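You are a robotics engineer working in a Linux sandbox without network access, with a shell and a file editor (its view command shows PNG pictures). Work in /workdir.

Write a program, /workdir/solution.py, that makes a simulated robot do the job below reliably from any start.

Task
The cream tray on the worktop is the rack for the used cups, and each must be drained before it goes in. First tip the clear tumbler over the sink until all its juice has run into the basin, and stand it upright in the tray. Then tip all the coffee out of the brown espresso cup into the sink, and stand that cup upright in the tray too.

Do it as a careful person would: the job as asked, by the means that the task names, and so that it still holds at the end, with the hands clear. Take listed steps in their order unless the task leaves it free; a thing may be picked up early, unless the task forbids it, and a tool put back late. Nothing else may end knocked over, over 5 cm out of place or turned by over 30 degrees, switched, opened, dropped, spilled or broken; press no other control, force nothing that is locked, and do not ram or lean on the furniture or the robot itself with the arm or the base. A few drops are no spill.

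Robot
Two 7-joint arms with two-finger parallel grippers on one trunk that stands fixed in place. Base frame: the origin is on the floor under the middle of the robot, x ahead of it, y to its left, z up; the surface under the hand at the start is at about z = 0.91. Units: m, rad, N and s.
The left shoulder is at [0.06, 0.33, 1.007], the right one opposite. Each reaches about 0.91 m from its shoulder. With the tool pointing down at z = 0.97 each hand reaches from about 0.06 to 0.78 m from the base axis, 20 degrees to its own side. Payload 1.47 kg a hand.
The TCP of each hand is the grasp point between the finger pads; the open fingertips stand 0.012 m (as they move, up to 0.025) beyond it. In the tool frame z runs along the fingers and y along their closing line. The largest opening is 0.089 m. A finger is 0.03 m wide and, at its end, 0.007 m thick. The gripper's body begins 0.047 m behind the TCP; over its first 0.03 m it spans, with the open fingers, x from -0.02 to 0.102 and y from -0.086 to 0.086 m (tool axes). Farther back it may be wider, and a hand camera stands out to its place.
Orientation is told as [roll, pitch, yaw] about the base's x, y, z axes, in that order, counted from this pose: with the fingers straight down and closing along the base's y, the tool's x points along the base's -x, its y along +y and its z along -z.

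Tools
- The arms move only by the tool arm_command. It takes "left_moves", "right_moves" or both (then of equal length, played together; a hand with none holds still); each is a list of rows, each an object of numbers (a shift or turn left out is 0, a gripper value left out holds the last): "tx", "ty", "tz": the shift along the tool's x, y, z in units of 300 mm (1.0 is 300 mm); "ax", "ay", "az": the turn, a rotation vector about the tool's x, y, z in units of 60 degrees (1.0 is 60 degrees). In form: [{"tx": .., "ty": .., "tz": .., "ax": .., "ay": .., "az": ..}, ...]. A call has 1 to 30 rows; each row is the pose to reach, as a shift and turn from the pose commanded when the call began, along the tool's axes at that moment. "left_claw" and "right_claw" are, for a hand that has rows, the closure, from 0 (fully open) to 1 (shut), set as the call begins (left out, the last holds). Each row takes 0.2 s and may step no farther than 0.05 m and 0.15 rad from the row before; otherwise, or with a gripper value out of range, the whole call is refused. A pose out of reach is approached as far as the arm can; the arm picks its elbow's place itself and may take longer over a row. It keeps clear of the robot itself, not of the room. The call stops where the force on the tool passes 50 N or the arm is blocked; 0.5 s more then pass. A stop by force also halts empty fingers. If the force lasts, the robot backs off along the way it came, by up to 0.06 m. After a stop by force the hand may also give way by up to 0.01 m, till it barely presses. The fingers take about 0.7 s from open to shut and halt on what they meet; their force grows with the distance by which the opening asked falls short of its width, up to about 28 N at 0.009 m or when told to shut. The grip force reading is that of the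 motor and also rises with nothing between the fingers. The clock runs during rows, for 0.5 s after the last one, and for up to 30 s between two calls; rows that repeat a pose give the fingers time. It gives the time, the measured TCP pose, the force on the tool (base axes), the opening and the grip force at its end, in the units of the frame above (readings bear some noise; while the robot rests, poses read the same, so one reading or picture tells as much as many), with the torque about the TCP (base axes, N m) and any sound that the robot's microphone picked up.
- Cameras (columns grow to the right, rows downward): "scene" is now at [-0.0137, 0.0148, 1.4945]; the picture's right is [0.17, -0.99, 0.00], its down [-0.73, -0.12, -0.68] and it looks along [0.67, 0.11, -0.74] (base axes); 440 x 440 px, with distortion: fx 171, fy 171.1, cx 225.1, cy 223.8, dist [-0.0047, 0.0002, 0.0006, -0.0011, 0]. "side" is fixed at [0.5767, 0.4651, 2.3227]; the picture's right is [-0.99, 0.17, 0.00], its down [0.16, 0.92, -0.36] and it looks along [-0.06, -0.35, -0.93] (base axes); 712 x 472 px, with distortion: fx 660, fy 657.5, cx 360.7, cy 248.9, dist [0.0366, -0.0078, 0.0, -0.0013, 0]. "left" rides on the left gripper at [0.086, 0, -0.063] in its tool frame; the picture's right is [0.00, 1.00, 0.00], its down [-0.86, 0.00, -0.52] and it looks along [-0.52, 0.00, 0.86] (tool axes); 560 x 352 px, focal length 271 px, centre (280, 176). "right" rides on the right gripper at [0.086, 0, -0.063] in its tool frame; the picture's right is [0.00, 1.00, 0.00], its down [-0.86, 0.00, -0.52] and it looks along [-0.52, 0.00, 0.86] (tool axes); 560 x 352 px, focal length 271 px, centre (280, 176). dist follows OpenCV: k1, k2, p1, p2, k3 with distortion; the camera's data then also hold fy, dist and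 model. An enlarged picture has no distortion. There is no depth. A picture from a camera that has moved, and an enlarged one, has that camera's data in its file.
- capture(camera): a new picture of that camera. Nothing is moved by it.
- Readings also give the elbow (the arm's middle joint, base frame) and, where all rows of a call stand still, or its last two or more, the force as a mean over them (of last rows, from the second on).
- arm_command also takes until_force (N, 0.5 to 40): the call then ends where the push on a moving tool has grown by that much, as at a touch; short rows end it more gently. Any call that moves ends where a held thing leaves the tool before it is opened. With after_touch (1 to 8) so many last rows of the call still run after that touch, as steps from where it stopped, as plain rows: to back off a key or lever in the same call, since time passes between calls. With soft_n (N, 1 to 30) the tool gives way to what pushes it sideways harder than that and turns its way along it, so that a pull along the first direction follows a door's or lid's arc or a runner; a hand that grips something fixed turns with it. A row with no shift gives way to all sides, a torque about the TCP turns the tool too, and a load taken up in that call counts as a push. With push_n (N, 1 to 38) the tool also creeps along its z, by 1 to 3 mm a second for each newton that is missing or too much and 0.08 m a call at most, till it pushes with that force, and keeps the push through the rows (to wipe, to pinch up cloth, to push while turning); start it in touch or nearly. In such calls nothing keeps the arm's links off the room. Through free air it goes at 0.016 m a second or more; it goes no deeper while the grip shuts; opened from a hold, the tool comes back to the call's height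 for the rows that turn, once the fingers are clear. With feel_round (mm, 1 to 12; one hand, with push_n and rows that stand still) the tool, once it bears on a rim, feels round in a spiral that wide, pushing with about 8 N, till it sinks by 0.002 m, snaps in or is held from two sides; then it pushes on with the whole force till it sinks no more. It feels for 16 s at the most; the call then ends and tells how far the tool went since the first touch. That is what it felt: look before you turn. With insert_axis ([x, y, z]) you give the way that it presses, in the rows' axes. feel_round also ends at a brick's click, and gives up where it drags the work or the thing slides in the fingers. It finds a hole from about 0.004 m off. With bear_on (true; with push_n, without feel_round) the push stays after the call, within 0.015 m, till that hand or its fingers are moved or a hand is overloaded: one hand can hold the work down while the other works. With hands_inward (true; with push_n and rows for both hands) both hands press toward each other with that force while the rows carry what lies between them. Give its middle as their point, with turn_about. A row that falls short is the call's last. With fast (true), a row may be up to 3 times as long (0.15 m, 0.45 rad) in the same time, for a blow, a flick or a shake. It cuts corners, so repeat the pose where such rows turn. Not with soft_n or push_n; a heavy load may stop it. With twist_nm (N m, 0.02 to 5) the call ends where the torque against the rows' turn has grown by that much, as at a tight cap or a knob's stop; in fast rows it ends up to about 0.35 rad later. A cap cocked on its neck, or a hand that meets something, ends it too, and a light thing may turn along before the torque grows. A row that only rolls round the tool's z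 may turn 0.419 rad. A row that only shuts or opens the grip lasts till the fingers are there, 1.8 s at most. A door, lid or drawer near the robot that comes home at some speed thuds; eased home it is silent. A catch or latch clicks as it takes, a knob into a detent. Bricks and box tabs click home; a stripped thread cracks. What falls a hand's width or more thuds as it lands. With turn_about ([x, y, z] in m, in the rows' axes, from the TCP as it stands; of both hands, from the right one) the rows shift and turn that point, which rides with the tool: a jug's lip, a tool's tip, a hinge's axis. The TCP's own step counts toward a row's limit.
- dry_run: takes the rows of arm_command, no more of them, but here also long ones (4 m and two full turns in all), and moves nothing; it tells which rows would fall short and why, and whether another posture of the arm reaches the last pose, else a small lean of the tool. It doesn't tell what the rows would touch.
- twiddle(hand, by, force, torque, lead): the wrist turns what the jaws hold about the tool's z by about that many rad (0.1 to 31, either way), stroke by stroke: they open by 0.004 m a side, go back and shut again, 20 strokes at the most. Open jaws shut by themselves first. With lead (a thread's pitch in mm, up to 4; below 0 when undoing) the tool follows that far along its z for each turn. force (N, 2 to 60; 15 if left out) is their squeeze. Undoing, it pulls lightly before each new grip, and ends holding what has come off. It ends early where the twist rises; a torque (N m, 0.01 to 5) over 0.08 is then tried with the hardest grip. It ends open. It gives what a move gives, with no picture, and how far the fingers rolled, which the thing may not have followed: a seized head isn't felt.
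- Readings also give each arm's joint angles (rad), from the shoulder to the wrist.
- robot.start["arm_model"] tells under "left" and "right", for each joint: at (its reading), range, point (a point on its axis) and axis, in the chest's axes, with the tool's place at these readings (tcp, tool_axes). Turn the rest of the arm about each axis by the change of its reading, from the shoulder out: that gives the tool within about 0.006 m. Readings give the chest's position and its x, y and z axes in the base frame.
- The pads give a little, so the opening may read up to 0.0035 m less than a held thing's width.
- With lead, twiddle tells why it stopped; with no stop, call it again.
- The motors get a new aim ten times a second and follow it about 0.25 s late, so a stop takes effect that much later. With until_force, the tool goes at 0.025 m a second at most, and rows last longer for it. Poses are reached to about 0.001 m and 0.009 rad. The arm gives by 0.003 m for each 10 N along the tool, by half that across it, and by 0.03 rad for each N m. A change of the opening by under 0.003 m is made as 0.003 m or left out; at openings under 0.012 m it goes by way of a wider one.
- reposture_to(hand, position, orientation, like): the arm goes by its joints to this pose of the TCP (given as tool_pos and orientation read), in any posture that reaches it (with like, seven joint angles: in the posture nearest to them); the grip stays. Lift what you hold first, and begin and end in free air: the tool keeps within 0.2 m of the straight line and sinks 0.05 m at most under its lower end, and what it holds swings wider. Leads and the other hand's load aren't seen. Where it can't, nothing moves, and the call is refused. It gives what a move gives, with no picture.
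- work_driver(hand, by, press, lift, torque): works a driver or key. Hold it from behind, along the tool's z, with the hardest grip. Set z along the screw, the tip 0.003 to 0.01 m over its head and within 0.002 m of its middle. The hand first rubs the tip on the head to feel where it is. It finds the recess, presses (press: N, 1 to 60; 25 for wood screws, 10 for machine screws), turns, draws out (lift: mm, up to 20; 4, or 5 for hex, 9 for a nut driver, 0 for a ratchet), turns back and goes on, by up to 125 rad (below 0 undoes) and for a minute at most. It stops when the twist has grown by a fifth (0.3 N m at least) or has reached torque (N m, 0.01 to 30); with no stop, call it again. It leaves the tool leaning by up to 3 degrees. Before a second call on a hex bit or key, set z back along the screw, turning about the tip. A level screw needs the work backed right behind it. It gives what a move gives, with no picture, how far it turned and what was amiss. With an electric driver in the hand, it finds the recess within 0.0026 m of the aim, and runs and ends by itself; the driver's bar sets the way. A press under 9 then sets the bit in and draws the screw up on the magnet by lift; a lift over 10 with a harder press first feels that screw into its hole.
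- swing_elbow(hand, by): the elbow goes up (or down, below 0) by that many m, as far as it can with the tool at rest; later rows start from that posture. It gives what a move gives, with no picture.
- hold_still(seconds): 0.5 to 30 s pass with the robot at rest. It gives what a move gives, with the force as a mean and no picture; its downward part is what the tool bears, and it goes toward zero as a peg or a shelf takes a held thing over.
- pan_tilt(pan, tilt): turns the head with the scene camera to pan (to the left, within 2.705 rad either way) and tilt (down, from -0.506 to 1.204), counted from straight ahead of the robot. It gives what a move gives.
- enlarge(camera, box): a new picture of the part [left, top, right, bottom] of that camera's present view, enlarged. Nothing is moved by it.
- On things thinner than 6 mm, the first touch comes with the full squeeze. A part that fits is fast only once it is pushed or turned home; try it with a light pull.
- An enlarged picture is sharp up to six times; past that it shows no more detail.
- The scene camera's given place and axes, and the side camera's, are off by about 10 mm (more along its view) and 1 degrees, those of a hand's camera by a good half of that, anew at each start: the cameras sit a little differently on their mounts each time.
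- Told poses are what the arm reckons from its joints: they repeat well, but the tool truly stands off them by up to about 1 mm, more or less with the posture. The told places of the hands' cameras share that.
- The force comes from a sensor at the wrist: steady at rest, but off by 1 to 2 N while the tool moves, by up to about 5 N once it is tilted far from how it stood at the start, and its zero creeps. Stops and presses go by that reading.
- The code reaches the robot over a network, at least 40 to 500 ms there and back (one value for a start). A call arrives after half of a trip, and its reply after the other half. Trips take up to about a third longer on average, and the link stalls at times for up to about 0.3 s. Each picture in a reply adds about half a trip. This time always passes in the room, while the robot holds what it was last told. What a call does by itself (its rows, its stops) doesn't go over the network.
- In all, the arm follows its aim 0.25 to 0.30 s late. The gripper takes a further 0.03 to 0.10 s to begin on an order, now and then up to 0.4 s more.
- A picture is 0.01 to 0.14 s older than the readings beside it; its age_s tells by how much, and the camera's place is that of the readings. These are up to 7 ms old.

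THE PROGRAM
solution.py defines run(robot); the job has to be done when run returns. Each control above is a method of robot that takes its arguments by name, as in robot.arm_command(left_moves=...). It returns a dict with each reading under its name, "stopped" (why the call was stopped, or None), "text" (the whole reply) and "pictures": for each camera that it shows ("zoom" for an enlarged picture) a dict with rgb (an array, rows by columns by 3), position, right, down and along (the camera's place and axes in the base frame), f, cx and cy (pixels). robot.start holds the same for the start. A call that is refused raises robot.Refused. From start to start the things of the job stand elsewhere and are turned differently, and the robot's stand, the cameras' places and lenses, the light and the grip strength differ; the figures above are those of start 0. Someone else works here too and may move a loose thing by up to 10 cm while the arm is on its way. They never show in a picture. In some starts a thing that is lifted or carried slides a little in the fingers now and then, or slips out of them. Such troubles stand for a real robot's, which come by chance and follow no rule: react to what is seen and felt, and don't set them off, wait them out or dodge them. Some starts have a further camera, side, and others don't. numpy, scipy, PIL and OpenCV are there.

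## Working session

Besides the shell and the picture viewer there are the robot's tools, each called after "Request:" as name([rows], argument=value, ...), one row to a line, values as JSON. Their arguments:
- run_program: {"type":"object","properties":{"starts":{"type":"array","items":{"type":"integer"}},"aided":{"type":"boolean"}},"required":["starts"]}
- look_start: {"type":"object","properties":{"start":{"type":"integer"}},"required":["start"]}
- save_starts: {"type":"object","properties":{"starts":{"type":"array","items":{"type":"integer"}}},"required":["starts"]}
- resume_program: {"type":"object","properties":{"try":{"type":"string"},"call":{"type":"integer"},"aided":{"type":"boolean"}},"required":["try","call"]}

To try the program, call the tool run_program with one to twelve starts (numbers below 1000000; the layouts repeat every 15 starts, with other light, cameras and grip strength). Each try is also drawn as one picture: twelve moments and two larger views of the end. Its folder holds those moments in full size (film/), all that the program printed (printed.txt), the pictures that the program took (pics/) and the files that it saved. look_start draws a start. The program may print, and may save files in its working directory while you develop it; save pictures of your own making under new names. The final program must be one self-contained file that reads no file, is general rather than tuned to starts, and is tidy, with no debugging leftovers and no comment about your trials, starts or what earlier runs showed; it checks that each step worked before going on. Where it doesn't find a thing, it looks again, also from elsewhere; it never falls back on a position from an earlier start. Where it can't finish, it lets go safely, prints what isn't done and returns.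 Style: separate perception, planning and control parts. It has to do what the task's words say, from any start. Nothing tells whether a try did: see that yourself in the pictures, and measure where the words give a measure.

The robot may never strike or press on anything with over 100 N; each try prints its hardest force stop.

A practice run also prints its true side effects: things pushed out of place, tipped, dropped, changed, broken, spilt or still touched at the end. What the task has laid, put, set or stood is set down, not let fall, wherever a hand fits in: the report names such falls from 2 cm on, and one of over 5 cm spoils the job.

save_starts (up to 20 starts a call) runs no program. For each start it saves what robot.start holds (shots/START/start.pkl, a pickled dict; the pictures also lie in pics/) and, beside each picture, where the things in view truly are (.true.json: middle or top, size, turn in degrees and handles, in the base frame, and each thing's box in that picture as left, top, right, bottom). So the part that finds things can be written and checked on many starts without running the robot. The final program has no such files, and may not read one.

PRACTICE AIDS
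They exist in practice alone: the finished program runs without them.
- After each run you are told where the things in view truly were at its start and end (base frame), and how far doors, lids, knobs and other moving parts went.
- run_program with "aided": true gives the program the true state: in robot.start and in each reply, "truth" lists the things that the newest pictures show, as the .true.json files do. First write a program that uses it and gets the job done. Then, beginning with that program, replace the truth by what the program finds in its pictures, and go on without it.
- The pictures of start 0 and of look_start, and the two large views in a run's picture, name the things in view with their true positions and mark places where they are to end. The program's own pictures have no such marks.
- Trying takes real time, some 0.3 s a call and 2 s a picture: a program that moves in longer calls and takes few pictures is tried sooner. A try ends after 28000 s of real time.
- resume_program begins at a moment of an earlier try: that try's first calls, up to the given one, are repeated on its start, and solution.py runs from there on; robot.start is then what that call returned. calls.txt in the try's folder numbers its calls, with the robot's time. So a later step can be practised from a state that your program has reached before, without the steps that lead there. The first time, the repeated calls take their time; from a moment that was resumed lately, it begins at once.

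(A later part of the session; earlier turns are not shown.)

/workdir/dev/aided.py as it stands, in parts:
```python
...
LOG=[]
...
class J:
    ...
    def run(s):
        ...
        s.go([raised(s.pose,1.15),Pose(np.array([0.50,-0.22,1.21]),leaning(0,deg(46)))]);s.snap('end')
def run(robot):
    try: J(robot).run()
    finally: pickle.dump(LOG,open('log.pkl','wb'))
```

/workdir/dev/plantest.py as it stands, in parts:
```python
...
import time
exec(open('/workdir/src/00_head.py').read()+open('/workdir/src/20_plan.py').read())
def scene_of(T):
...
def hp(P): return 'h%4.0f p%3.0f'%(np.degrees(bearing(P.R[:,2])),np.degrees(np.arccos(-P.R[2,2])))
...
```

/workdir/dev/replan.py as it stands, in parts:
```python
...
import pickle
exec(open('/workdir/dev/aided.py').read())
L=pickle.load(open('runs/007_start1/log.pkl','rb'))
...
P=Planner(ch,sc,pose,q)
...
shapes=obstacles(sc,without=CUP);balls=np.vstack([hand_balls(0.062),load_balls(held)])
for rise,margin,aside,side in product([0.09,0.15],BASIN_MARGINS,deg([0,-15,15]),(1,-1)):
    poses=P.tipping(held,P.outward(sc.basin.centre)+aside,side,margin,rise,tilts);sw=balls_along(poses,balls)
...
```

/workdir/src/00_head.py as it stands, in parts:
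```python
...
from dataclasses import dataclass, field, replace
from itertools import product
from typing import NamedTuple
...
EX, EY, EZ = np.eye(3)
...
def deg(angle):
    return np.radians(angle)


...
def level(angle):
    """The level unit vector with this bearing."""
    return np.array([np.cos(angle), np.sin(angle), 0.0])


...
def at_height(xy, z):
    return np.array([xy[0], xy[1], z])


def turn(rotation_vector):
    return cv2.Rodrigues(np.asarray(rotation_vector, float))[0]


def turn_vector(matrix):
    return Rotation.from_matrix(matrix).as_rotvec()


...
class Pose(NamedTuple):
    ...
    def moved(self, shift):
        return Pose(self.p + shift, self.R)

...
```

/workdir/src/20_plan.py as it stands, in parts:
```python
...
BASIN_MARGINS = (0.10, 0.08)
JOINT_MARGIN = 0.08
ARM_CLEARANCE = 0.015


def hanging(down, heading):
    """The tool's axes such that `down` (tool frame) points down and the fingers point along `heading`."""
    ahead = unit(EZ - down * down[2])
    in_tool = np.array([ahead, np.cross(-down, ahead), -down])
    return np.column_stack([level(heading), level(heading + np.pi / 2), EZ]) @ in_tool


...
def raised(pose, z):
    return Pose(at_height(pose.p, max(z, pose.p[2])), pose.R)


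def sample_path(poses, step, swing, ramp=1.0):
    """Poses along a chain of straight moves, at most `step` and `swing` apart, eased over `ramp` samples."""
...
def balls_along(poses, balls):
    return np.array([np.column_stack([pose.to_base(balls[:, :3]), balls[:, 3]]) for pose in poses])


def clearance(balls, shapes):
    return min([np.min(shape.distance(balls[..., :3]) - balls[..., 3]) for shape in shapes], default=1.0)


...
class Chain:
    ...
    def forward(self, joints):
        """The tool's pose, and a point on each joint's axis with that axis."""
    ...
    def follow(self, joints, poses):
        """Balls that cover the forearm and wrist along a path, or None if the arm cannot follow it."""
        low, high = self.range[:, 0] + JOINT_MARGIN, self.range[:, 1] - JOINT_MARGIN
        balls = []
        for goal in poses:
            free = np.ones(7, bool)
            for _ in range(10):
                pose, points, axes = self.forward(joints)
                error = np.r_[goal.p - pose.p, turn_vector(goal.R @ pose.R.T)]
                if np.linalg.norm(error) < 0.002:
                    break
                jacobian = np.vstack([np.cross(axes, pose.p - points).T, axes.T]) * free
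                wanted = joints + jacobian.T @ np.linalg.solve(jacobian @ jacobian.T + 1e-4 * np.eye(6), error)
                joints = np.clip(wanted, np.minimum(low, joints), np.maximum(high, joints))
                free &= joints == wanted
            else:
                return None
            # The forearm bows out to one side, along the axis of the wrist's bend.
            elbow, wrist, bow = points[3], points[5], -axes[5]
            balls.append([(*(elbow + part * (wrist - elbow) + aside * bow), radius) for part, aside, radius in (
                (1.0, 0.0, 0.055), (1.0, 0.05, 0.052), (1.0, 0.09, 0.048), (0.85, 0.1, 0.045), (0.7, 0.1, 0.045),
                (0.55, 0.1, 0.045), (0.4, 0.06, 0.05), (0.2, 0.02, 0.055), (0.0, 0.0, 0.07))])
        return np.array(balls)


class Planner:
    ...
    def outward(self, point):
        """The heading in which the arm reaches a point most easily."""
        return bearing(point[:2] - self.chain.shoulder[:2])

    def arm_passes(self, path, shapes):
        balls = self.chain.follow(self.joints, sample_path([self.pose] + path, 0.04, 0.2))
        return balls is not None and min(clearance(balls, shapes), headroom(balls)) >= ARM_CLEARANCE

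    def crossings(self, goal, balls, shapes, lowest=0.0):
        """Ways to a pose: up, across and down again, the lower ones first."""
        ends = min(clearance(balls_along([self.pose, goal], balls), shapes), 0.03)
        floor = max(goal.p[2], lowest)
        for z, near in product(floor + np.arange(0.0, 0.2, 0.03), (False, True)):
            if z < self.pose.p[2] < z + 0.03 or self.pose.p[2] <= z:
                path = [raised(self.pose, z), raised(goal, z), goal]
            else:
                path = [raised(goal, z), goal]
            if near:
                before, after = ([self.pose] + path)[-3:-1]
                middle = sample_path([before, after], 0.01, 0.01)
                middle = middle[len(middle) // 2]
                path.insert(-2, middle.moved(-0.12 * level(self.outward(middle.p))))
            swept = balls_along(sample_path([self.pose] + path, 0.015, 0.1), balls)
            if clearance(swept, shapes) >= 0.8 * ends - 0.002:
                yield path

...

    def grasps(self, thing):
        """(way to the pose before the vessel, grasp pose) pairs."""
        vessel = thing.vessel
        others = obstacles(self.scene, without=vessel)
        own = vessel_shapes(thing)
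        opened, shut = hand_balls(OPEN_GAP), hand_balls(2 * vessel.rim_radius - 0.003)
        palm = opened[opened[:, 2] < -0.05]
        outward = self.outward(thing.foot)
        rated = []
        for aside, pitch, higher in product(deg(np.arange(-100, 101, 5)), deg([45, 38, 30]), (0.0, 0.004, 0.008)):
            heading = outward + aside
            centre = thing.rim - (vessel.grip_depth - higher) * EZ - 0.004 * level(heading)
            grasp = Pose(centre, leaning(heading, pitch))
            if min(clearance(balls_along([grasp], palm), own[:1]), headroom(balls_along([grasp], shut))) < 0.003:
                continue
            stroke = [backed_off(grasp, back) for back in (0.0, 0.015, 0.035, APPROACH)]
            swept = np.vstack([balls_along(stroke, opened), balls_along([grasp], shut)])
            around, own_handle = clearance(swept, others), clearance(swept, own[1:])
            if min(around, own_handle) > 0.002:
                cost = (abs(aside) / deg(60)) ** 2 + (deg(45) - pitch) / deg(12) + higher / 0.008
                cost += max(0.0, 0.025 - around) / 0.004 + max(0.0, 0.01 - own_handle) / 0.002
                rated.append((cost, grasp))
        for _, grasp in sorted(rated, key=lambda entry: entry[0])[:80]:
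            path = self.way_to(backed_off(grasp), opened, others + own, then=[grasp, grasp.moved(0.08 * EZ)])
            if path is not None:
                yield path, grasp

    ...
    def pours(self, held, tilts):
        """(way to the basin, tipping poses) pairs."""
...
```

```bash
cd /workdir && python - <<'E'
s=open('src/20_plan.py').read()
old=s[s.index("        low, high = self.range[:, 0] + JOINT_MARGIN"):s.index("            # The forearm bows")]
new='''        low = np.minimum(self.range[:, 0] + JOINT_MARGINS, joints - 0.02)
        high = np.maximum(self.range[:, 1] - JOINT_MARGINS, joints + 0.02)
        balls = []
        for goal in poses:
            for _ in range(8):
                pose, points, axes = self.forward(joints)
                error = np.r_[goal.p - pose.p, turn_vector(goal.R @ pose.R.T)]
                if np.linalg.norm(error) < 0.002:
                    break
                jacobian = np.vstack([np.cross(axes, pose.p - points).T, axes.T])
                joints = joints + jacobian.T @ np.linalg.solve(jacobian @ jacobian.T + 1e-4 * np.eye(6), error)
            else:
                return None
            if np.any(joints < low) or np.any(joints > high):
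                return None
'''
s=s.replace(old,new)
s=s.replace("JOINT_MARGIN = 0.08\n","JOINT_MARGINS = np.array([0.6, 0.1, 0.6, 0.08, 0.2, 0.1, 0.1])  # wide where the shoulder would wind itself up\n")
old=s[s.index("    def crossings("):s.index("    def grasps(")]
new='''    def stopovers(self, goal):
        """Lists of poses to pass on the way: none, one nearer the robot, or one that unwinds the shoulder."""
        yield []
        halfway = Pose((self.pose.p + goal.p) / 2, self.pose.R @ turn(turn_vector(self.pose.R.T @ goal.R) / 2))
        yield [halfway.moved(-0.12 * level(self.outward(halfway.p)))]
        hub = Pose(at_height(HUB, goal.p[2]), hanging(-EZ @ goal.R, self.outward(HUB) - deg(10)))
        yield [Pose(at_height(self.pose.p, goal.p[2]), hub.R), halfway._replace(R=hub.R)]
        yield [hub]

    def crossings(self, goal, stopovers, balls, shapes, lowest):
        """Clear ways to a pose that go up, across and down again, the lower ones first."""
        ends = min(clearance(balls_along([self.pose, goal], balls), shapes), 0.03)
        for z in max(goal.p[2], lowest) + np.arange(0.0, 0.2, 0.03):
            path = [Pose(at_height(pose.p, z), pose.R) for pose in stopovers + [goal]] + [goal]
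            if self.pose.p[2] < z:
                path.insert(0, raised(self.pose, z))
            swept = balls_along(sample_path([self.pose] + path, 0.015, 0.1), balls)
            if clearance(swept, shapes) >= 0.8 * ends - 0.002:
                yield path

    def way_to(self, goal, balls, shapes, then=(), lowest=0.0):
        """A crossing that the whole arm can make and go on from, or None."""
        for stopovers in self.stopovers(goal):
            for path in islice(self.crossings(goal, stopovers, balls, shapes, lowest), 2):
                if self.arm_passes(path + list(then), shapes):
                    return path
        return None

'''
s=s.replace(old,new)
s=s.replace("ARM_CLEARANCE = 0.015\n","ARM_CLEARANCE = 0.015\nHUB = np.array([0.42, -0.2])  # over this place the arm is folded and can set out in any direction\n")
open('src/20_plan.py','w').write(s)
h=open('src/00_head.py').read().replace("from itertools import product","from itertools import islice, product");open('src/00_head.py','w').write(h)
r=open('dev/replan.py').read();r=r[:r.index("for rise,margin")]+"path,ps=next(P.pours(held,tilts));print([ (np.round(p.p,3),hp(p)) for p in [pose]+path])\n";open('dev/replan.py','w').write(r)
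E
python dev/replan.py | tail -1; python dev/plantest.py
```

```text
[(array([0.454, 0.028, 0.988]), 'h  83 p 45'), (array([0.454, 0.028, 0.984]), 'h  10 p 45'), (array([0.551, 0.112, 0.984]), 'h  10 p 45'), (array([0.648, 0.195, 0.984]), 'h  47 p 45'), (array([0.648, 0.195, 0.984]), 'h  47 p 45')]
0 | h  35 p 45 d26 j4 3.09 pour z1.07/5 h  50 p 84 z1.10 s1 put z1.10/3 h  10 p 45 [60  0] 0.8s | h   8 p 45 d20 j4 2.62 pour z1.01/4 h  50 p 84 z1.07 s1 put z1.04/3 h  -7 p 45 [-75   0] 0.6s
1 | h  15 p 45 d26 j4 2.85 pour z1.04/3 h  47 p 84 z1.10 s1 put z1.07/3 h  17 p 45 [60  0] 0.5s | h  82 p 45 d20 j4 2.29 pour z1.01/5 h  47 p 84 z1.07 s1 put z1.07/5 h   6 p 45 [-60  20] 0.7s
2 | h  16 p 45 d26 j4 3.03 pour z1.04/5 h  48 p 84 z1.10 s1 put z1.07/3 h  26 p 45 [-60   0] 0.5s | h  40 p 45 d20 j4 2.92 pour z1.01/3 h  48 p 84 z1.07 s1 put z1.07/3 h  16 p 45 [60 20] 0.6s
3 | h   2 p 45 d26 j4 3.07 pour z1.07/3 h  50 p 84 z1.10 s1 put z1.07/3 h  23 p 45 [60  0] 0.8s | h  49 p 45 d20 j4 2.63 pour z0.98/3 h  50 p 84 z1.07 s1 put z1.04/3 h  40 p 45 [-75   0] 0.5s
4 | h  36 p 45 d26 j4 3.01 pour z1.07/3 h  50 p 84 z1.10 s1 put z1.07/3 h  14 p 45 [60  0] 0.5s | h -28 p 45 d20 j4 2.01 pour z0.98/4 h  50 p 84 z1.07 s1 put z1.07/3 h  -8 p 45 [-60  20] 0.6s
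5 | h -14 p 45 d22 j4 2.66 pour z1.05/3 h  48 p 84 z1.11 s1 put z1.07/3 h   5 p 45 [60  0] 0.5s | h  33 p 45 d20 j4 2.47 pour z0.98/3 h  48 p 84 z1.07 s1 put z1.04/3 h -12 p 45 [-75   0] 0.6s
6 | h  -1 p 45 d26 j4 3.05 pour z1.07/3 h  48 p 84 z1.10 s1 put z1.07/3 h   8 p 45 [60  0] 0.5s | h  88 p 45 d20 j4 2.30 pour z1.01/3 h  48 p 84 z1.07 s1 put z1.04/3 h  -7 p 45 [-75   0] 0.6s
7 | h  17 p 45 d26 j4 2.93 pour z1.04/3 h  48 p 84 z1.10 s1 put z1.07/3 h  27 p 45 [-60   0] 0.5s | h  77 p 45 d20 j4 2.83 pour z1.01/4 h  48 p 84 z1.07 s1 put z1.07/3 h   7 p 45 [60  0] 0.7s
8 | h  19 p 45 d26 j4 3.03 pour z1.07/3 h  45 p 84 z1.10 s1 put z1.07/3 h   9 p 45 [60  0] 0.5s | h  68 p 45 d20 j4 2.53 pour z0.98/3 h  45 p 84 z1.07 s1 put z1.04/3 h   0 p 45 [-75   0] 0.6s
9 | h  23 p 45 d26 j4 2.70 pour z1.07/3 h  50 p 84 z1.10 s1 put z1.07/3 h  21 p 45 [60  0] 0.5s | h  33 p 45 d20 j4 2.50 pour z0.98/3 h  50 p 84 z1.07 s1 put z1.07/3 h   1 p 45 [-60  20] 0.6s
10 | h  39 p 45 d26 j4 3.01 pour z1.07/4 h  45 p 84 z1.10 s1 put z1.07/3 h   1 p 45 [-60   0] 0.6s | h  19 p 45 d20 j4 2.91 pour z1.01/3 h  45 p 84 z1.07 s1 put z1.04/3 h   2 p 45 [75  0] 0.6s
11 | h  20 p 45 d26 j4 3.05 pour z1.07/3 h  50 p 84 z1.10 s1 put z1.07/3 h  12 p 45 [60  0] 0.5s | h  30 p 45 d20 j4 2.82 pour z0.98/3 h  50 p 84 z1.07 s1 put z1.04/3 h  21 p 45 [-75   0] 0.6s
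12 | h  38 p 45 d26 j4 3.01 pour z1.04/3 h  50 p 84 z1.10 s1 put z1.07/3 h   6 p 45 [-60   0] 0.5s | h -25 p 45 d20 j4 1.74 pour z0.98/3 h  50 p 84 z1.07 s1 put z1.04/3 h  -5 p 45 [75  0] 0.6s
13 | h  26 p 45 d26 j4 2.94 pour z1.10/5 h  47 p 84 z1.10 s-1 put z1.07/3 h  27 p 45 [-60   0] 0.6s | h  38 p 45 d20 j4 2.57 pour z0.98/4 h  47 p 84 z1.07 s1 put z1.07/3 h  -1 p 45 [60  0] 0.6s
14 | h  21 p 45 d26 j4 2.71 pour z1.01/3 h  48 p 84 z1.10 s1 put z1.07/3 h   2 p 45 [-60   0] 0.5s | h  38 p 45 d20 j4 2.70 pour z1.01/3 h  48 p 84 z1.07 s1 put z1.04/3 h   5 p 45 [75  0] 0.6s
```

```bash
cd /workdir && python - <<'E'
s=open('dev/aided.py').read()
s=s.replace("""def run(robot):
    try: J(robot).run()
    finally: pickle.dump(LOG,open('log.pkl','wb'))""","""def run(robot):
    import contextlib
    with open('log.txt','w') as f, contextlib.redirect_stdout(f):
        try: J(robot).run()
        finally: pickle.dump(LOG,open('log.pkl','wb'))""")
open('dev/aided.py','w').write(s)
E
cat src/00_head.py src/20_plan.py dev/aided.py > solution.py
```

```text
(no output)
```

Request:
run_program(starts=[3,4,5,6,7,8,9,10,11,12,13,14], aided=true)

```text
start 3: the program ran to its end; ended at 72 s after 54 calls; force stops 0; side effects: cup brown tipped; spilled 25 ml or g; something was spilt; picture: runs/008_start3/film.png
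truly, at the start (base frame, m): tumbler middle [0.381, -0.2, 0.956], turned -102.0 degrees; sink bowl middle [0.633, 0.35, 0.752], turned -90.0 degrees; bread tray middle [0.624, -0.104, 0.93], turned 37.0 degrees; espresso cup middle [0.386, -0.024, 0.939], turned -111.0 degrees; espresso cup middle [0.345, -0.361, 0.939], turned 90.0 degrees
truly, at the end (base frame, m): tumbler middle [0.672, -0.067, 0.96], turned -81.0 degrees; sink bowl middle [0.633, 0.35, 0.752], turned -90.0 degrees; bread tray middle [0.624, -0.104, 0.93], turned 37.0 degrees; espresso cup middle [0.563, 0.062, 0.935], turned -102.0 degrees; soap dispenser pump middle [0.84, 0.01, 1.068], slid to -0.0 (shut 0.0, open 0.013); soap dispenser middle [0.84, 0.0, 0.978], turned -90.0 degrees; tap lever middle [0.867, 0.291, 0.982], turned to -0.0 degrees (shut 0.0, open 40.0); tap spout middle [0.789, 0.35, 1.182], turned to 0.0 degrees (shut 0.0, open 60.0)
truly, parts that move: kettle lid turns from 0 (shut) to 82 (open) degrees: -0 at the start, -0 to -0 on the way, -0 at the end; kettle switch turns from 0 (shut) to 14 (open) degrees: 0 at the start, 0 to 0 on the way, 0 at the end; soap dispenser pump slides from 0 (shut) to 13 (open) mm: -0 at the start, -0 to -0 on the way, -0 at the end; top drawer slides from 0 (shut) to 475 (open) mm: 0 at the start, 0 to 0 on the way, 0 at the end; second drawer slides from 0 (shut) to 475 (open) mm: 0 at the start, 0 to 0 on the way, 0 at the end; tap lever turns from 0 (shut) to 40 (open) degrees: -0 at the start, -0 to -0 on the way, -0 at the end; tap spout turns from 0 (shut) to 60 (open) degrees: 0 at the start, 0 to 0 on the way, 0 at the end

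start 4: the program ran to its end; ended at 115 s after 72 calls; force stops 0; side effects: none; picture: runs/008_start4/film.png
truly, at the start (base frame, m): tumbler middle [0.373, -0.104, 0.956], turned -142.0 degrees; sink bowl middle [0.583, 0.3, 0.752], turned -90.0 degrees; bread tray middle [0.579, -0.258, 0.93], turned 82.0 degrees; espresso cup middle [0.496, -0.009, 0.939], turned -61.0 degrees; espresso cup middle [0.37, -0.442, 0.939], turned 90.0 degrees; tap spout middle [0.739, 0.3, 1.182], turned to 0.0 degrees (shut 0.0, open 60.0)
truly, at the end (base frame, m): tumbler middle [0.586, -0.198, 0.96], turned -164.0 degrees; sink bowl middle [0.583, 0.3, 0.752], turned -90.0 degrees; bread tray middle [0.579, -0.258, 0.93], turned 82.0 degrees; espresso cup middle [0.559, -0.322, 0.943], turned -41.0 degrees; kettle lid middle [0.621, -0.535, 1.125], turned to -0.0 degrees (shut 0.0, open 82.0); soap dispenser pump middle [0.79, -0.04, 1.068], slid to -0.0 (shut 0.0, open 0.013); espresso cup middle [0.37, -0.442, 0.939], turned 90.0 degrees; soap dispenser middle [0.79, -0.05, 0.978], turned -90.0 degrees; kettle middle [0.62, -0.563, 1.024], turned -90.0 degrees; kettle base middle [0.62, -0.532, 0.921], turned -90.0 degrees
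truly, parts that move: tap spout turns from 0 (shut) to 60 (open) degrees: 0 at the start, 0 to 0 on the way, 0 at the end; kettle lid turns from 0 (shut) to 82 (open) degrees: -0 at the start, -0 to -0 on the way, -0 at the end; soap dispenser pump slides from 0 (shut) to 13 (open) mm: -0 at the start, -0 to -0 on the way, -0 at the end; top drawer slides from 0 (shut) to 475 (open) mm: 0 at the start, 0 to 0 on the way, 0 at the end; tap lever turns from 0 (shut) to 40 (open) degrees: -0 at the start, -0 to -0 on the way, -0 at the end; kettle switch turns from 0 (shut) to 14 (open) degrees: 0 at the start, 0 to 0 on the way, 0 at the end; second drawer slides from 0 (shut) to 475 (open) mm: 0 at the start, 0 to 0 on the way, 0 at the end

start 5: the program ran to its end; ended at 107 s after 72 calls; force stops 0; side effects: none; picture: runs/008_start5/film.png
truly, at the start (base frame, m): tumbler middle [0.511, -0.482, 0.956], turned 92.0 degrees; sink bowl middle [0.633, 0.3, 0.752], turned -90.0 degrees; bread tray middle [0.754, -0.251, 0.93], turned -9.0 degrees; espresso cup middle [0.534, -0.013, 0.939], turned 66.0 degrees; espresso cup middle [0.42, -0.454, 0.939], turned 90.0 degrees
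truly, at the end (base frame, m): tumbler middle [0.812, -0.261, 0.96], turned 112.0 degrees; sink bowl middle [0.633, 0.3, 0.752], turned -90.0 degrees; bread tray middle [0.754, -0.251, 0.93], turned -9.0 degrees; espresso cup middle [0.69, -0.237, 0.943], turned 22.0 degrees; kettle lid middle [0.671, -0.535, 1.125], turned to -0.0 degrees (shut 0.0, open 82.0); espresso cup middle [0.42, -0.454, 0.939], turned 90.0 degrees; soap dispenser pump middle [0.84, -0.04, 1.068], slid to -0.0 (shut 0.0, open 0.013); kettle middle [0.67, -0.563, 1.024], turned -90.0 degrees
truly, parts that move: kettle lid turns from 0 (shut) to 82 (open) degrees: -0 at the start, -0 to -0 on the way, -0 at the end; soap dispenser pump slides from 0 (shut) to 13 (open) mm: -0 at the start, -0 to -0 on the way, -0 at the end; kettle switch turns from 0 (shut) to 14 (open) degrees: 0 at the start, 0 to 0 on the way, 0 at the end; top drawer slides from 0 (shut) to 475 (open) mm: 0 at the start, 0 to 0 on the way, 0 at the end; second drawer slides from 0 (shut) to 475 (open) mm: 0 at the start, 0 to 0 on the way, 0 at the end; tap lever turns from 0 (shut) to 40 (open) degrees: -0 at the start, -0 to -0 on the way, -0 at the end; tap spout turns from 0 (shut) to 60 (open) degrees: 0 at the start, 0 to 0 on the way, 0 at the end

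start 6: the program crashed; ended at 107 s after 59 calls; force stops 0; side effects: cup brown is still touched; picture: runs/008_start6/film.png
truly, at the start (base frame, m): tumbler middle [0.422, -0.334, 0.956], turned -28.0 degrees; sink bowl middle [0.634, 0.3, 0.752], turned -90.0 degrees; bread tray middle [0.667, -0.225, 0.93], turned -13.0 degrees; espresso cup middle [0.467, -0.029, 0.939], turned -72.0 degrees; espresso cup middle [0.42, -0.464, 0.939], turned 90.0 degrees
truly, at the end (base frame, m): tumbler middle [0.728, -0.238, 0.96], turned -19.0 degrees; sink bowl middle [0.634, 0.3, 0.752], turned -90.0 degrees; bread tray middle [0.667, -0.225, 0.93], turned -13.0 degrees; espresso cup middle [0.516, 0.212, 0.973], turned -112.0 degrees; tap spout middle [0.789, 0.3, 1.182], turned to 0.0 degrees (shut 0.0, open 60.0); tap lever middle [0.867, 0.24, 0.982], turned to -0.0 degrees (shut 0.0, open 40.0); soap dispenser middle [0.84, -0.05, 0.978], turned -90.0 degrees; soap dispenser pump middle [0.84, -0.04, 1.068], slid to -0.0 (shut 0.0, open 0.013); plug middle [0.861, 0.49, 0.926], turned -90.0 degrees
truly, parts that move: kettle lid turns from 0 (shut) to 82 (open) degrees: -0 at the start, -0 to -0 on the way, -0 at the end; soap dispenser pump slides from 0 (shut) to 13 (open) mm: -0 at the start, -0 to -0 on the way, -0 at the end; top drawer slides from 0 (shut) to 475 (open) mm: 0 at the start, 0 to 0 on the way, 0 at the end; kettle switch turns from 0 (shut) to 14 (open) degrees: 0 at the start, 0 to 0 on the way, 0 at the end; second drawer slides from 0 (shut) to 475 (open) mm: 0 at the start, 0 to 0 on the way, 0 at the end; tap lever turns from 0 (shut) to 40 (open) degrees: -0 at the start, -0 to -0 on the way, -0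 at the end; tap spout turns from 0 (shut) to 60 (open) degrees: 0 at the start, 0 to 0 on the way, 0 at the end
Traceback (most recent call last):
  File "solution.py", line 612, in run
    try: J(robot).run()
         ~~~~~~~~~~~~^^
  File "solution.py", line 602, in run
    path=s.plan().way_to(look,np.vstack([hand_balls(0.08),load_balls(held)]),obstacles(s.scene,v));s.go(path,'look',step=0.035);s.snap('look_'+v.name);held=s.reheld(held)
                                                                                                   ~~~~^^^^^^^^^^^^^^^^^^^^^^^^
  File "solution.py", line 558, in go
    def go(s,path,tag='',step=0.04,swing=0.12,**kw): s.play(sample_path([s.pose]+path,step,swing,3),tag,**kw)
                                                                        ~~~~~~~~^~~~~
TypeError: can only concatenate list (not "NoneType") to list

start 7: the program ran to its end; ended at 119 s after 72 calls; force stops 0; side effects: none; picture: runs/008_start7/film.png
truly, at the start (base frame, m): tumbler middle [0.452, -0.213, 0.956], turned 128.0 degrees; sink bowl middle [0.634, 0.3, 0.752], turned -90.0 degrees; bread tray middle [0.641, -0.093, 0.932], turned -92.0 degrees; espresso cup middle [0.367, -0.066, 0.939], turned -85.0 degrees; espresso cup middle [0.42, -0.36, 0.939], turned 90.0 degrees
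truly, at the end (base frame, m): tumbler middle [0.645, -0.035, 0.962], turned 135.0 degrees; sink bowl middle [0.634, 0.3, 0.752], turned -90.0 degrees; bread tray middle [0.641, -0.093, 0.932], turned -92.0 degrees; espresso cup middle [0.63, -0.159, 0.944], turned -152.0 degrees; espresso cup middle [0.42, -0.36, 0.939], turned 90.0 degrees; soap dispenser pump middle [0.84, -0.04, 1.068], slid to -0.0 (shut 0.0, open 0.013); kettle middle [0.67, -0.563, 1.024], turned -90.0 degrees
truly, parts that move: kettle lid turns from 0 (shut) to 82 (open) degrees: -0 at the start, -0 to -0 on the way, -0 at the end; soap dispenser pump slides from 0 (shut) to 13 (open) mm: -0 at the start, -0 to -0 on the way, -0 at the end; top drawer slides from 0 (shut) to 475 (open) mm: 0 at the start, 0 to 0 on the way, 0 at the end; kettle switch turns from 0 (shut) to 14 (open) degrees: 0 at the start, 0 to 0 on the way, 0 at the end; second drawer slides from 0 (shut) to 475 (open) mm: 0 at the start, 0 to 0 on the way, 0 at the end; tap lever turns from 0 (shut) to 40 (open) degrees: -0 at the start, -0 to -0 on the way, -0 at the end; tap spout turns from 0 (shut) to 60 (open) degrees: 0 at the start, 0 to 0 on the way, 0 at the end

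start 8: the program ran to its end; ended at 114 s after 72 calls; force stops 0; side effects: none; picture: runs/008_start8/film.png
truly, at the start (base frame, m): tumbler middle [0.413, -0.205, 0.956], turned 99.0 degrees; sink bowl middle [0.683, 0.3, 0.752], turned -90.0 degrees; bread tray middle [0.743, -0.218, 0.93], turned 1.0 degrees; espresso cup middle [0.467, -0.1, 0.939], turned 99.0 degrees; espresso cup middle [0.47, -0.353, 0.939], turned 90.0 degrees
truly, at the end (base frame, m): tumbler middle [0.803, -0.217, 0.96], turned 88.0 degrees; sink bowl middle [0.683, 0.3, 0.752], turned -90.0 degrees; bread tray middle [0.743, -0.218, 0.93], turned 1.0 degrees; espresso cup middle [0.677, -0.214, 0.943], turned 30.0 degrees; espresso cup middle [0.47, -0.353, 0.939], turned 90.0 degrees; kettle lid middle [0.721, -0.535, 1.125], turned to -0.0 degrees (shut 0.0, open 82.0)
truly, parts that move: kettle lid turns from 0 (shut) to 82 (open) degrees: -0 at the start, -0 to -0 on the way, -0 at the end; top drawer slides from 0 (shut) to 475 (open) mm: 0 at the start, 0 to 0 on the way, 0 at the end; kettle switch turns from 0 (shut) to 14 (open) degrees: 0 at the start, 0 to 0 on the way, 0 at the end; tap lever turns from 0 (shut) to 40 (open) degrees: -0 at the start, -0 to -0 on the way, -0 at the end; soap dispenser pump slides from 0 (shut) to 13 (open) mm: -0 at the start, -0 to -0 on the way, -0 at the end; tap spout turns from 0 (shut) to 60 (open) degrees: 0 at the start, 0 to 0 on the way, 0 at the end; second drawer slides from 0 (shut) to 475 (open) mm: 0 at the start, 0 to 0 on the way, 0 at the end

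start 9: the program ran to its end; ended at 127 s after 72 calls; force stops 0; side effects: none; picture: runs/008_start9/film.png
truly, at the start (base frame, m): tumbler middle [0.505, -0.138, 0.956], turned 53.0 degrees; sink bowl middle [0.633, 0.35, 0.752], turned -90.0 degrees; bread tray middle [0.696, -0.15, 0.93], turned 90.0 degrees; espresso cup middle [0.531, -0.025, 0.939], turned 24.0 degrees; espresso cup middle [0.486, -0.361, 0.939], turned 90.0 degrees
truly, at the end (base frame, m): tumbler middle [0.696, -0.09, 0.96], turned 49.0 degrees; sink bowl middle [0.633, 0.35, 0.752], turned -90.0 degrees; bread tray middle [0.696, -0.15, 0.93], turned 90.0 degrees; espresso cup middle [0.686, -0.211, 0.943], turned -8.0 degrees; espresso cup middle [0.486, -0.361, 0.939], turned 90.0 degrees; kettle lid middle [0.671, -0.485, 1.125], turned to -0.0 degrees (shut 0.0, open 82.0); kettle middle [0.67, -0.513, 1.024], turned -90.0 degrees; kettle switch middle [0.574, -0.537, 0.948], turned to 0.0 degrees (shut 0.0, open 14.0); kettle base middle [0.67, -0.482, 0.921], turned -90.0 degrees; soap dispenser pump middle [0.84, 0.01, 1.068], slid to -0.0 (shut 0.0, open 0.013)
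truly, parts that move: kettle lid turns from 0 (shut) to 82 (open) degrees: -0 at the start, -0 to -0 on the way, -0 at the end; kettle switch turns from 0 (shut) to 14 (open) degrees: 0 at the start, 0 to 0 on the way, 0 at the end; soap dispenser pump slides from 0 (shut) to 13 (open) mm: -0 at the start, -0 to -0 on the way, -0 at the end; top drawer slides from 0 (shut) to 475 (open) mm: 0 at the start, 0 to 0 on the way, 0 at the end; second drawer slides from 0 (shut) to 475 (open) mm: 0 at the start, 0 to 0 on the way, 0 at the end; tap lever turns from 0 (shut) to 40 (open) degrees: -0 at the start, -0 to -0 on the way, -0 at the end; tap spout turns from 0 (shut) to 60 (open) degrees: 0 at the start, 0 to 0 on the way, 0 at the end

start 10: the program ran to its end; ended at 104 s after 72 calls; force stops 0; side effects: none; picture: runs/008_start10/film.png
truly, at the start (base frame, m): tumbler middle [0.359, -0.087, 0.956], turned -172.0 degrees; sink bowl middle [0.633, 0.25, 0.752], turned -90.0 degrees; bread tray middle [0.754, -0.31, 0.93], turned 177.0 degrees; espresso cup middle [0.471, -0.181, 0.939], turned 40.0 degrees; espresso cup middle [0.463, -0.461, 0.939], turned 90.0 degrees
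truly, at the end (base frame, m): tumbler middle [0.819, -0.313, 0.96], turned 158.0 degrees; sink bowl middle [0.633, 0.25, 0.752], turned -90.0 degrees; bread tray middle [0.754, -0.31, 0.93], turned 177.0 degrees; espresso cup middle [0.689, -0.301, 0.943], turned 24.0 degrees; espresso cup middle [0.463, -0.461, 0.939], turned 90.0 degrees; soap dispenser pump middle [0.84, -0.09, 1.068], slid to -0.0 (shut 0.0, open 0.013); kettle lid middle [0.671, -0.585, 1.125], turned to -0.0 degrees (shut 0.0, open 82.0); soap dispenser middle [0.84, -0.1, 0.978], turned -90.0 degrees
truly, parts that move: soap dispenser pump slides from 0 (shut) to 13 (open) mm: -0 at the start, -0 to -0 on the way, -0 at the end; kettle lid turns from 0 (shut) to 82 (open) degrees: -0 at the start, -0 to -0 on the way, -0 at the end; tap lever turns from 0 (shut) to 40 (open) degrees: -0 at the start, -0 to -0 on the way, -0 at the end; tap spout turns from 0 (shut) to 60 (open) degrees: 0 at the start, 0 to 0 on the way, 0 at the end; kettle switch turns from 0 (shut) to 14 (open) degrees: 0 at the start, 0 to 0 on the way, 0 at the end; top drawer slides from 0 (shut) to 475 (open) mm: 0 at the start, 0 to 0 on the way, 0 at the end; second drawer slides from 0 (shut) to 475 (open) mm: 0 at the start, 0 to 0 on the way, 0 at the end

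start 11: the program ran to its end; ended at 126 s after 72 calls; force stops 0; side effects: none; picture: runs/008_start11/film.png
truly, at the start (base frame, m): tumbler middle [0.404, -0.202, 0.956], turned -109.0 degrees; sink bowl middle [0.633, 0.35, 0.752], turned -90.0 degrees; bread tray middle [0.737, -0.194, 0.93], turned 18.0 degrees; espresso cup middle [0.403, -0.055, 0.939], turned -3.0 degrees; espresso cup middle [0.42, -0.429, 0.939], turned 90.0 degrees
truly, at the end (base frame, m): tumbler middle [0.794, -0.175, 0.96], turned -118.0 degrees; sink bowl middle [0.633, 0.35, 0.752], turned -90.0 degrees; bread tray middle [0.737, -0.194, 0.93], turned 18.0 degrees; espresso cup middle [0.675, -0.218, 0.943], turned -11.0 degrees; kettle lid middle [0.671, -0.485, 1.125], turned to -0.0 degrees (shut 0.0, open 82.0); espresso cup middle [0.42, -0.429, 0.939], turned 90.0 degrees; kettle middle [0.67, -0.513, 1.024], turned -90.0 degrees; kettle switch middle [0.574, -0.537, 0.948], turned to 0.0 degrees (shut 0.0, open 14.0); kettle base middle [0.67, -0.482, 0.921], turned -90.0 degrees; soap dispenser pump middle [0.84, 0.01, 1.068], slid to -0.0 (shut 0.0, open 0.013)
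truly, parts that move: kettle lid turns from 0 (shut) to 82 (open) degrees: -0 at the start, -0 to -0 on the way, -0 at the end; kettle switch turns from 0 (shut) to 14 (open) degrees: 0 at the start, 0 to 0 on the way, 0 at the end; soap dispenser pump slides from 0 (shut) to 13 (open) mm: -0 at the start, -0 to -0 on the way, -0 at the end; top drawer slides from 0 (shut) to 475 (open) mm: 0 at the start, 0 to 0 on the way, 0 at the end; second drawer slides from 0 (shut) to 475 (open) mm: 0 at the start, 0 to 0 on the way, 0 at the end; tap lever turns from 0 (shut) to 40 (open) degrees: -0 at the start, -0 to -0 on the way, -0 at the end; tap spout turns from 0 (shut) to 60 (open) degrees: 0 at the start, 0 to 0 on the way, 0 at the end

start 12: the program ran to its end; ended at 116 s after 72 calls; force stops 0; side effects: none; picture: runs/008_start12/film.png
truly, at the start (base frame, m): tumbler middle [0.364, -0.096, 0.956], turned -29.0 degrees; sink bowl middle [0.633, 0.35, 0.752], turned -90.0 degrees; bread tray middle [0.768, -0.263, 0.93], turned -170.0 degrees; espresso cup middle [0.59, 0.027, 0.939], turned -58.0 degrees; espresso cup middle [0.502, -0.361, 0.939], turned 90.0 degrees
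truly, at the end (base frame, m): tumbler middle [0.827, -0.253, 0.96], turned -81.0 degrees; sink bowl middle [0.633, 0.35, 0.752], turned -90.0 degrees; bread tray middle [0.768, -0.263, 0.93], turned -170.0 degrees; espresso cup middle [0.702, -0.282, 0.943], turned -37.0 degrees; espresso cup middle [0.502, -0.361, 0.939], turned 90.0 degrees; kettle lid middle [0.671, -0.485, 1.125], turned to -0.0 degrees (shut 0.0, open 82.0); kettle middle [0.67, -0.513, 1.024], turned -90.0 degrees; kettle switch middle [0.574, -0.537, 0.948], turned to 0.0 degrees (shut 0.0, open 14.0); kettle base middle [0.67, -0.482, 0.921], turned -90.0 degrees; soap dispenser pump middle [0.84, 0.01, 1.068], slid to -0.0 (shut 0.0, open 0.013)
truly, parts that move: kettle lid turns from 0 (shut) to 82 (open) degrees: -0 at the start, -0 to -0 on the way, -0 at the end; kettle switch turns from 0 (shut) to 14 (open) degrees: 0 at the start, 0 to 0 on the way, 0 at the end; soap dispenser pump slides from 0 (shut) to 13 (open) mm: -0 at the start, -0 to -0 on the way, -0 at the end; top drawer slides from 0 (shut) to 475 (open) mm: 0 at the start, 0 to 0 on the way, 0 at the end; tap lever turns from 0 (shut) to 40 (open) degrees: -0 at the start, -0 to -0 on the way, -0 at the end; tap spout turns from 0 (shut) to 60 (open) degrees: 0 at the start, 0 to 0 on the way, 0 at the end; second drawer slides from 0 (shut) to 475 (open) mm: 0 at the start, 0 to 0 on the way, 0 at the end

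start 13: the program ran to its end; ended at 155 s after 87 calls; force stops 0; side effects: none; picture: runs/008_start13/film.png
truly, at the start (base frame, m): tumbler middle [0.448, -0.253, 0.956], turned -161.0 degrees; sink bowl middle [0.684, 0.35, 0.752], turned -90.0 degrees; bread tray middle [0.74, -0.038, 0.932], turned -94.0 degrees; espresso cup middle [0.424, 0.015, 0.939], turned -163.0 degrees; espresso cup middle [0.396, -0.361, 0.939], turned 90.0 degrees
truly, at the end (base frame, m): tumbler middle [0.743, 0.021, 0.962], turned -154.0 degrees; sink bowl middle [0.684, 0.35, 0.752], turned -90.0 degrees; bread tray middle [0.74, -0.038, 0.932], turned -94.0 degrees; espresso cup middle [0.725, -0.095, 0.944], turned -176.0 degrees; espresso cup middle [0.396, -0.361, 0.939], turned 90.0 degrees; kettle lid middle [0.721, -0.485, 1.125], turned to -0.0 degrees (shut 0.0, open 82.0); kettle middle [0.72, -0.513, 1.024], turned -90.0 degrees; kettle switch middle [0.623, -0.537, 0.948], turned to 0.0 degrees (shut 0.0, open 14.0); kettle base middle [0.72, -0.482, 0.921], turned -90.0 degrees
truly, parts that move: kettle lid turns from 0 (shut) to 82 (open) degrees: -0 at the start, -0 to -0 on the way, -0 at the end; kettle switch turns from 0 (shut) to 14 (open) degrees: 0 at the start, 0 to 0 on the way, 0 at the end; top drawer slides from 0 (shut) to 475 (open) mm: 0 at the start, 0 to 0 on the way, 0 at the end; second drawer slides from 0 (shut) to 475 (open) mm: 0 at the start, 0 to 0 on the way, 0 at the end; tap spout turns from 0 (shut) to 60 (open) degrees: 0 at the start, 0 to 0 on the way, 0 at the end; tap lever turns from 0 (shut) to 40 (open) degrees: -0 at the start, -0 to -0 on the way, -0 at the end; soap dispenser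 pump slides from 0 (shut) to 13 (open) mm: -0 at the start, -0 to -0 on the way, -0 at the end

start 14: the program ran to its end; ended at 151 s after 102 calls; force stops 0; side effects: none; picture: runs/008_start14/film.png
truly, at the start (base frame, m): tumbler middle [0.509, -0.159, 0.956], turned 54.0 degrees; sink bowl middle [0.634, 0.3, 0.752], turned -90.0 degrees; bread tray middle [0.767, -0.29, 0.93], turned 166.0 degrees; espresso cup middle [0.441, -0.033, 0.939], turned -140.0 degrees; espresso cup middle [0.475, -0.411, 0.939], turned 90.0 degrees
truly, at the end (base frame, m): tumbler middle [0.819, -0.304, 0.96], turned 11.0 degrees; sink bowl middle [0.634, 0.3, 0.752], turned -90.0 degrees; bread tray middle [0.767, -0.29, 0.93], turned 166.0 degrees; espresso cup middle [0.689, -0.271, 0.943], turned 165.0 degrees; espresso cup middle [0.475, -0.411, 0.939], turned 90.0 degrees; soap dispenser pump middle [0.84, -0.04, 1.068], slid to -0.0 (shut 0.0, open 0.013); kettle middle [0.67, -0.563, 1.024], turned -90.0 degrees
truly, parts that move: kettle lid turns from 0 (shut) to 82 (open) degrees: -0 at the start, -0 to -0 on the way, -0 at the end; soap dispenser pump slides from 0 (shut) to 13 (open) mm: -0 at the start, -0 to -0 on the way, -0 at the end; top drawer slides from 0 (shut) to 475 (open) mm: 0 at the start, 0 to 0 on the way, 0 at the end; kettle switch turns from 0 (shut) to 14 (open) degrees: 0 at the start, 0 to 0 on the way, 0 at the end; second drawer slides from 0 (shut) to 475 (open) mm: 0 at the start, 0 to 0 on the way, 0 at the end; tap lever turns from 0 (shut) to 40 (open) degrees: -0 at the start, -0 to -0 on the way, -0 at the end; tap spout turns from 0 (shut) to 60 (open) degrees: 0 at the start, 0 to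 0 on the way, 0 at the end
```

```bash
cd /workdir; grep -n -E "MOVED|SLID|LOST|CHANGED|DRY" runs/008_*/log.txt | cut -c1-250; echo; grep -E "INHAND" runs/008_*/log.txt | awk '{gsub(/[\[\]]/," "); m=0; for(i=4;i<=6;i++){v=$i<0?-$i:$i; if(v>m)m=v}; if(m>0.0035||$NF>3)print}'; echo; cut -c1-220 runs/008_start3/log.txt | tail -12
```

```text
runs/008_start13/log.txt:31:SLID
runs/008_start14/log.txt:31:SLID
runs/008_start14/log.txt:41:SLID
runs/008_start3/log.txt:33:LOST

runs/008_start10/log.txt:  INHAND shift  0.0045 0.0038 0.0002  tilt 9
runs/008_start10/log.txt:  INHAND shift  0.0002 0.0004 0.0003  tilt 9
runs/008_start10/log.txt:  INHAND shift  -0.0004  0.0011  0.      tilt 8
runs/008_start13/log.txt:  INHAND shift   0.0031  0.0025 -0.0002  tilt 4
runs/008_start13/log.txt:  INHAND shift   0.0035  0.0002 -0.0372  tilt 4
runs/008_start13/log.txt:  INHAND shift  -0.0034 -0.003  -0.0343  tilt 1
runs/008_start13/log.txt:  INHAND shift  -0.0027 -0.0023 -0.0348  tilt 1
runs/008_start13/log.txt:  INHAND shift  -0.0015  0.0007  0.0013  tilt 6
runs/008_start14/log.txt:  INHAND shift  -0.001   0.0009 -0.0031  tilt 5
runs/008_start14/log.txt:  INHAND shift  -0.0007  0.     -0.0264  tilt 1
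runs/008_start14/log.txt:  INHAND shift   0.0011  0.0037 -0.0266  tilt 6
runs/008_start14/log.txt:  INHAND shift  0.0014 0.0008 0.0058  tilt 6
runs/008_start14/log.txt:  INHAND shift  -0.0019  0.0011  0.0077  tilt 6
runs/008_start14/log.txt:  INHAND shift   0.0001 -0.0006 -0.0008  tilt 6
runs/008_start3/log.txt:  INHAND shift   0.02   -0.063  -0.0666  tilt 86
runs/008_start6/log.txt:  INHAND shift  0.0038 0.0049 0.0017  tilt 8
runs/008_start6/log.txt:  INHAND shift   0.0003 -0.0002 -0.0003  tilt 8
runs/008_start6/log.txt:  INHAND shift  -0.0002  0.0004  0.0001  tilt 8

open t 53.4 [0.6649, -0.0694, 0.9823] e0.0007 F [0.0, -0.1, 1.1] g 0.0888 0.1  
off t 55.2 [0.6384, -0.0807, 1.0518] e0.0003 F [0.0, 0.0, 0.9] g 0.0888 0.0  
 t 57.9 [0.42, -0.1509, 1.1991] e0.0013 F [0.5, 0.2, 0.7] g 0.0888 0.0  
pre t 61.0 [0.3675, -0.0395, 1.0171] e0.0006 F [-0.1, -0.4, 0.6] g 0.0888 0.0  
at t 62.9 [0.3865, -0.017, 0.9483] e0.0009 F [-0.3, -0.5, 0.5] g 0.0888 0.0  
shut t 64.8 [0.3865, -0.0172, 0.9483] e0.0002 F [0.1, -0.3, 0.7] g 0.0623 27.5  
lift t 66.6 [0.3876, -0.0168, 0.9887] e0.0012 F [-0.2, -0.4, -0.8] g 0.0623 27.6  
  INHAND shift [-0.0001 -0.0004  0.0006] tilt 0
carry t 69.4 [0.5418, 0.1422, 1.0129] e0.0837 F [-0.3, -0.4, 0.5] g 0.0 20.6 stopped in row 10 (right hand): the held thing left the tool; the commanded pose is now the measured one 
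  INHAND shift [ 0.02   -0.063  -0.0666] tilt 86
LOST
open t 71.7 [0.5421, 0.1419, 1.0128] e0.0004 F [-0.1, -0.4, 0.5] g 0.0888 0.1  
```

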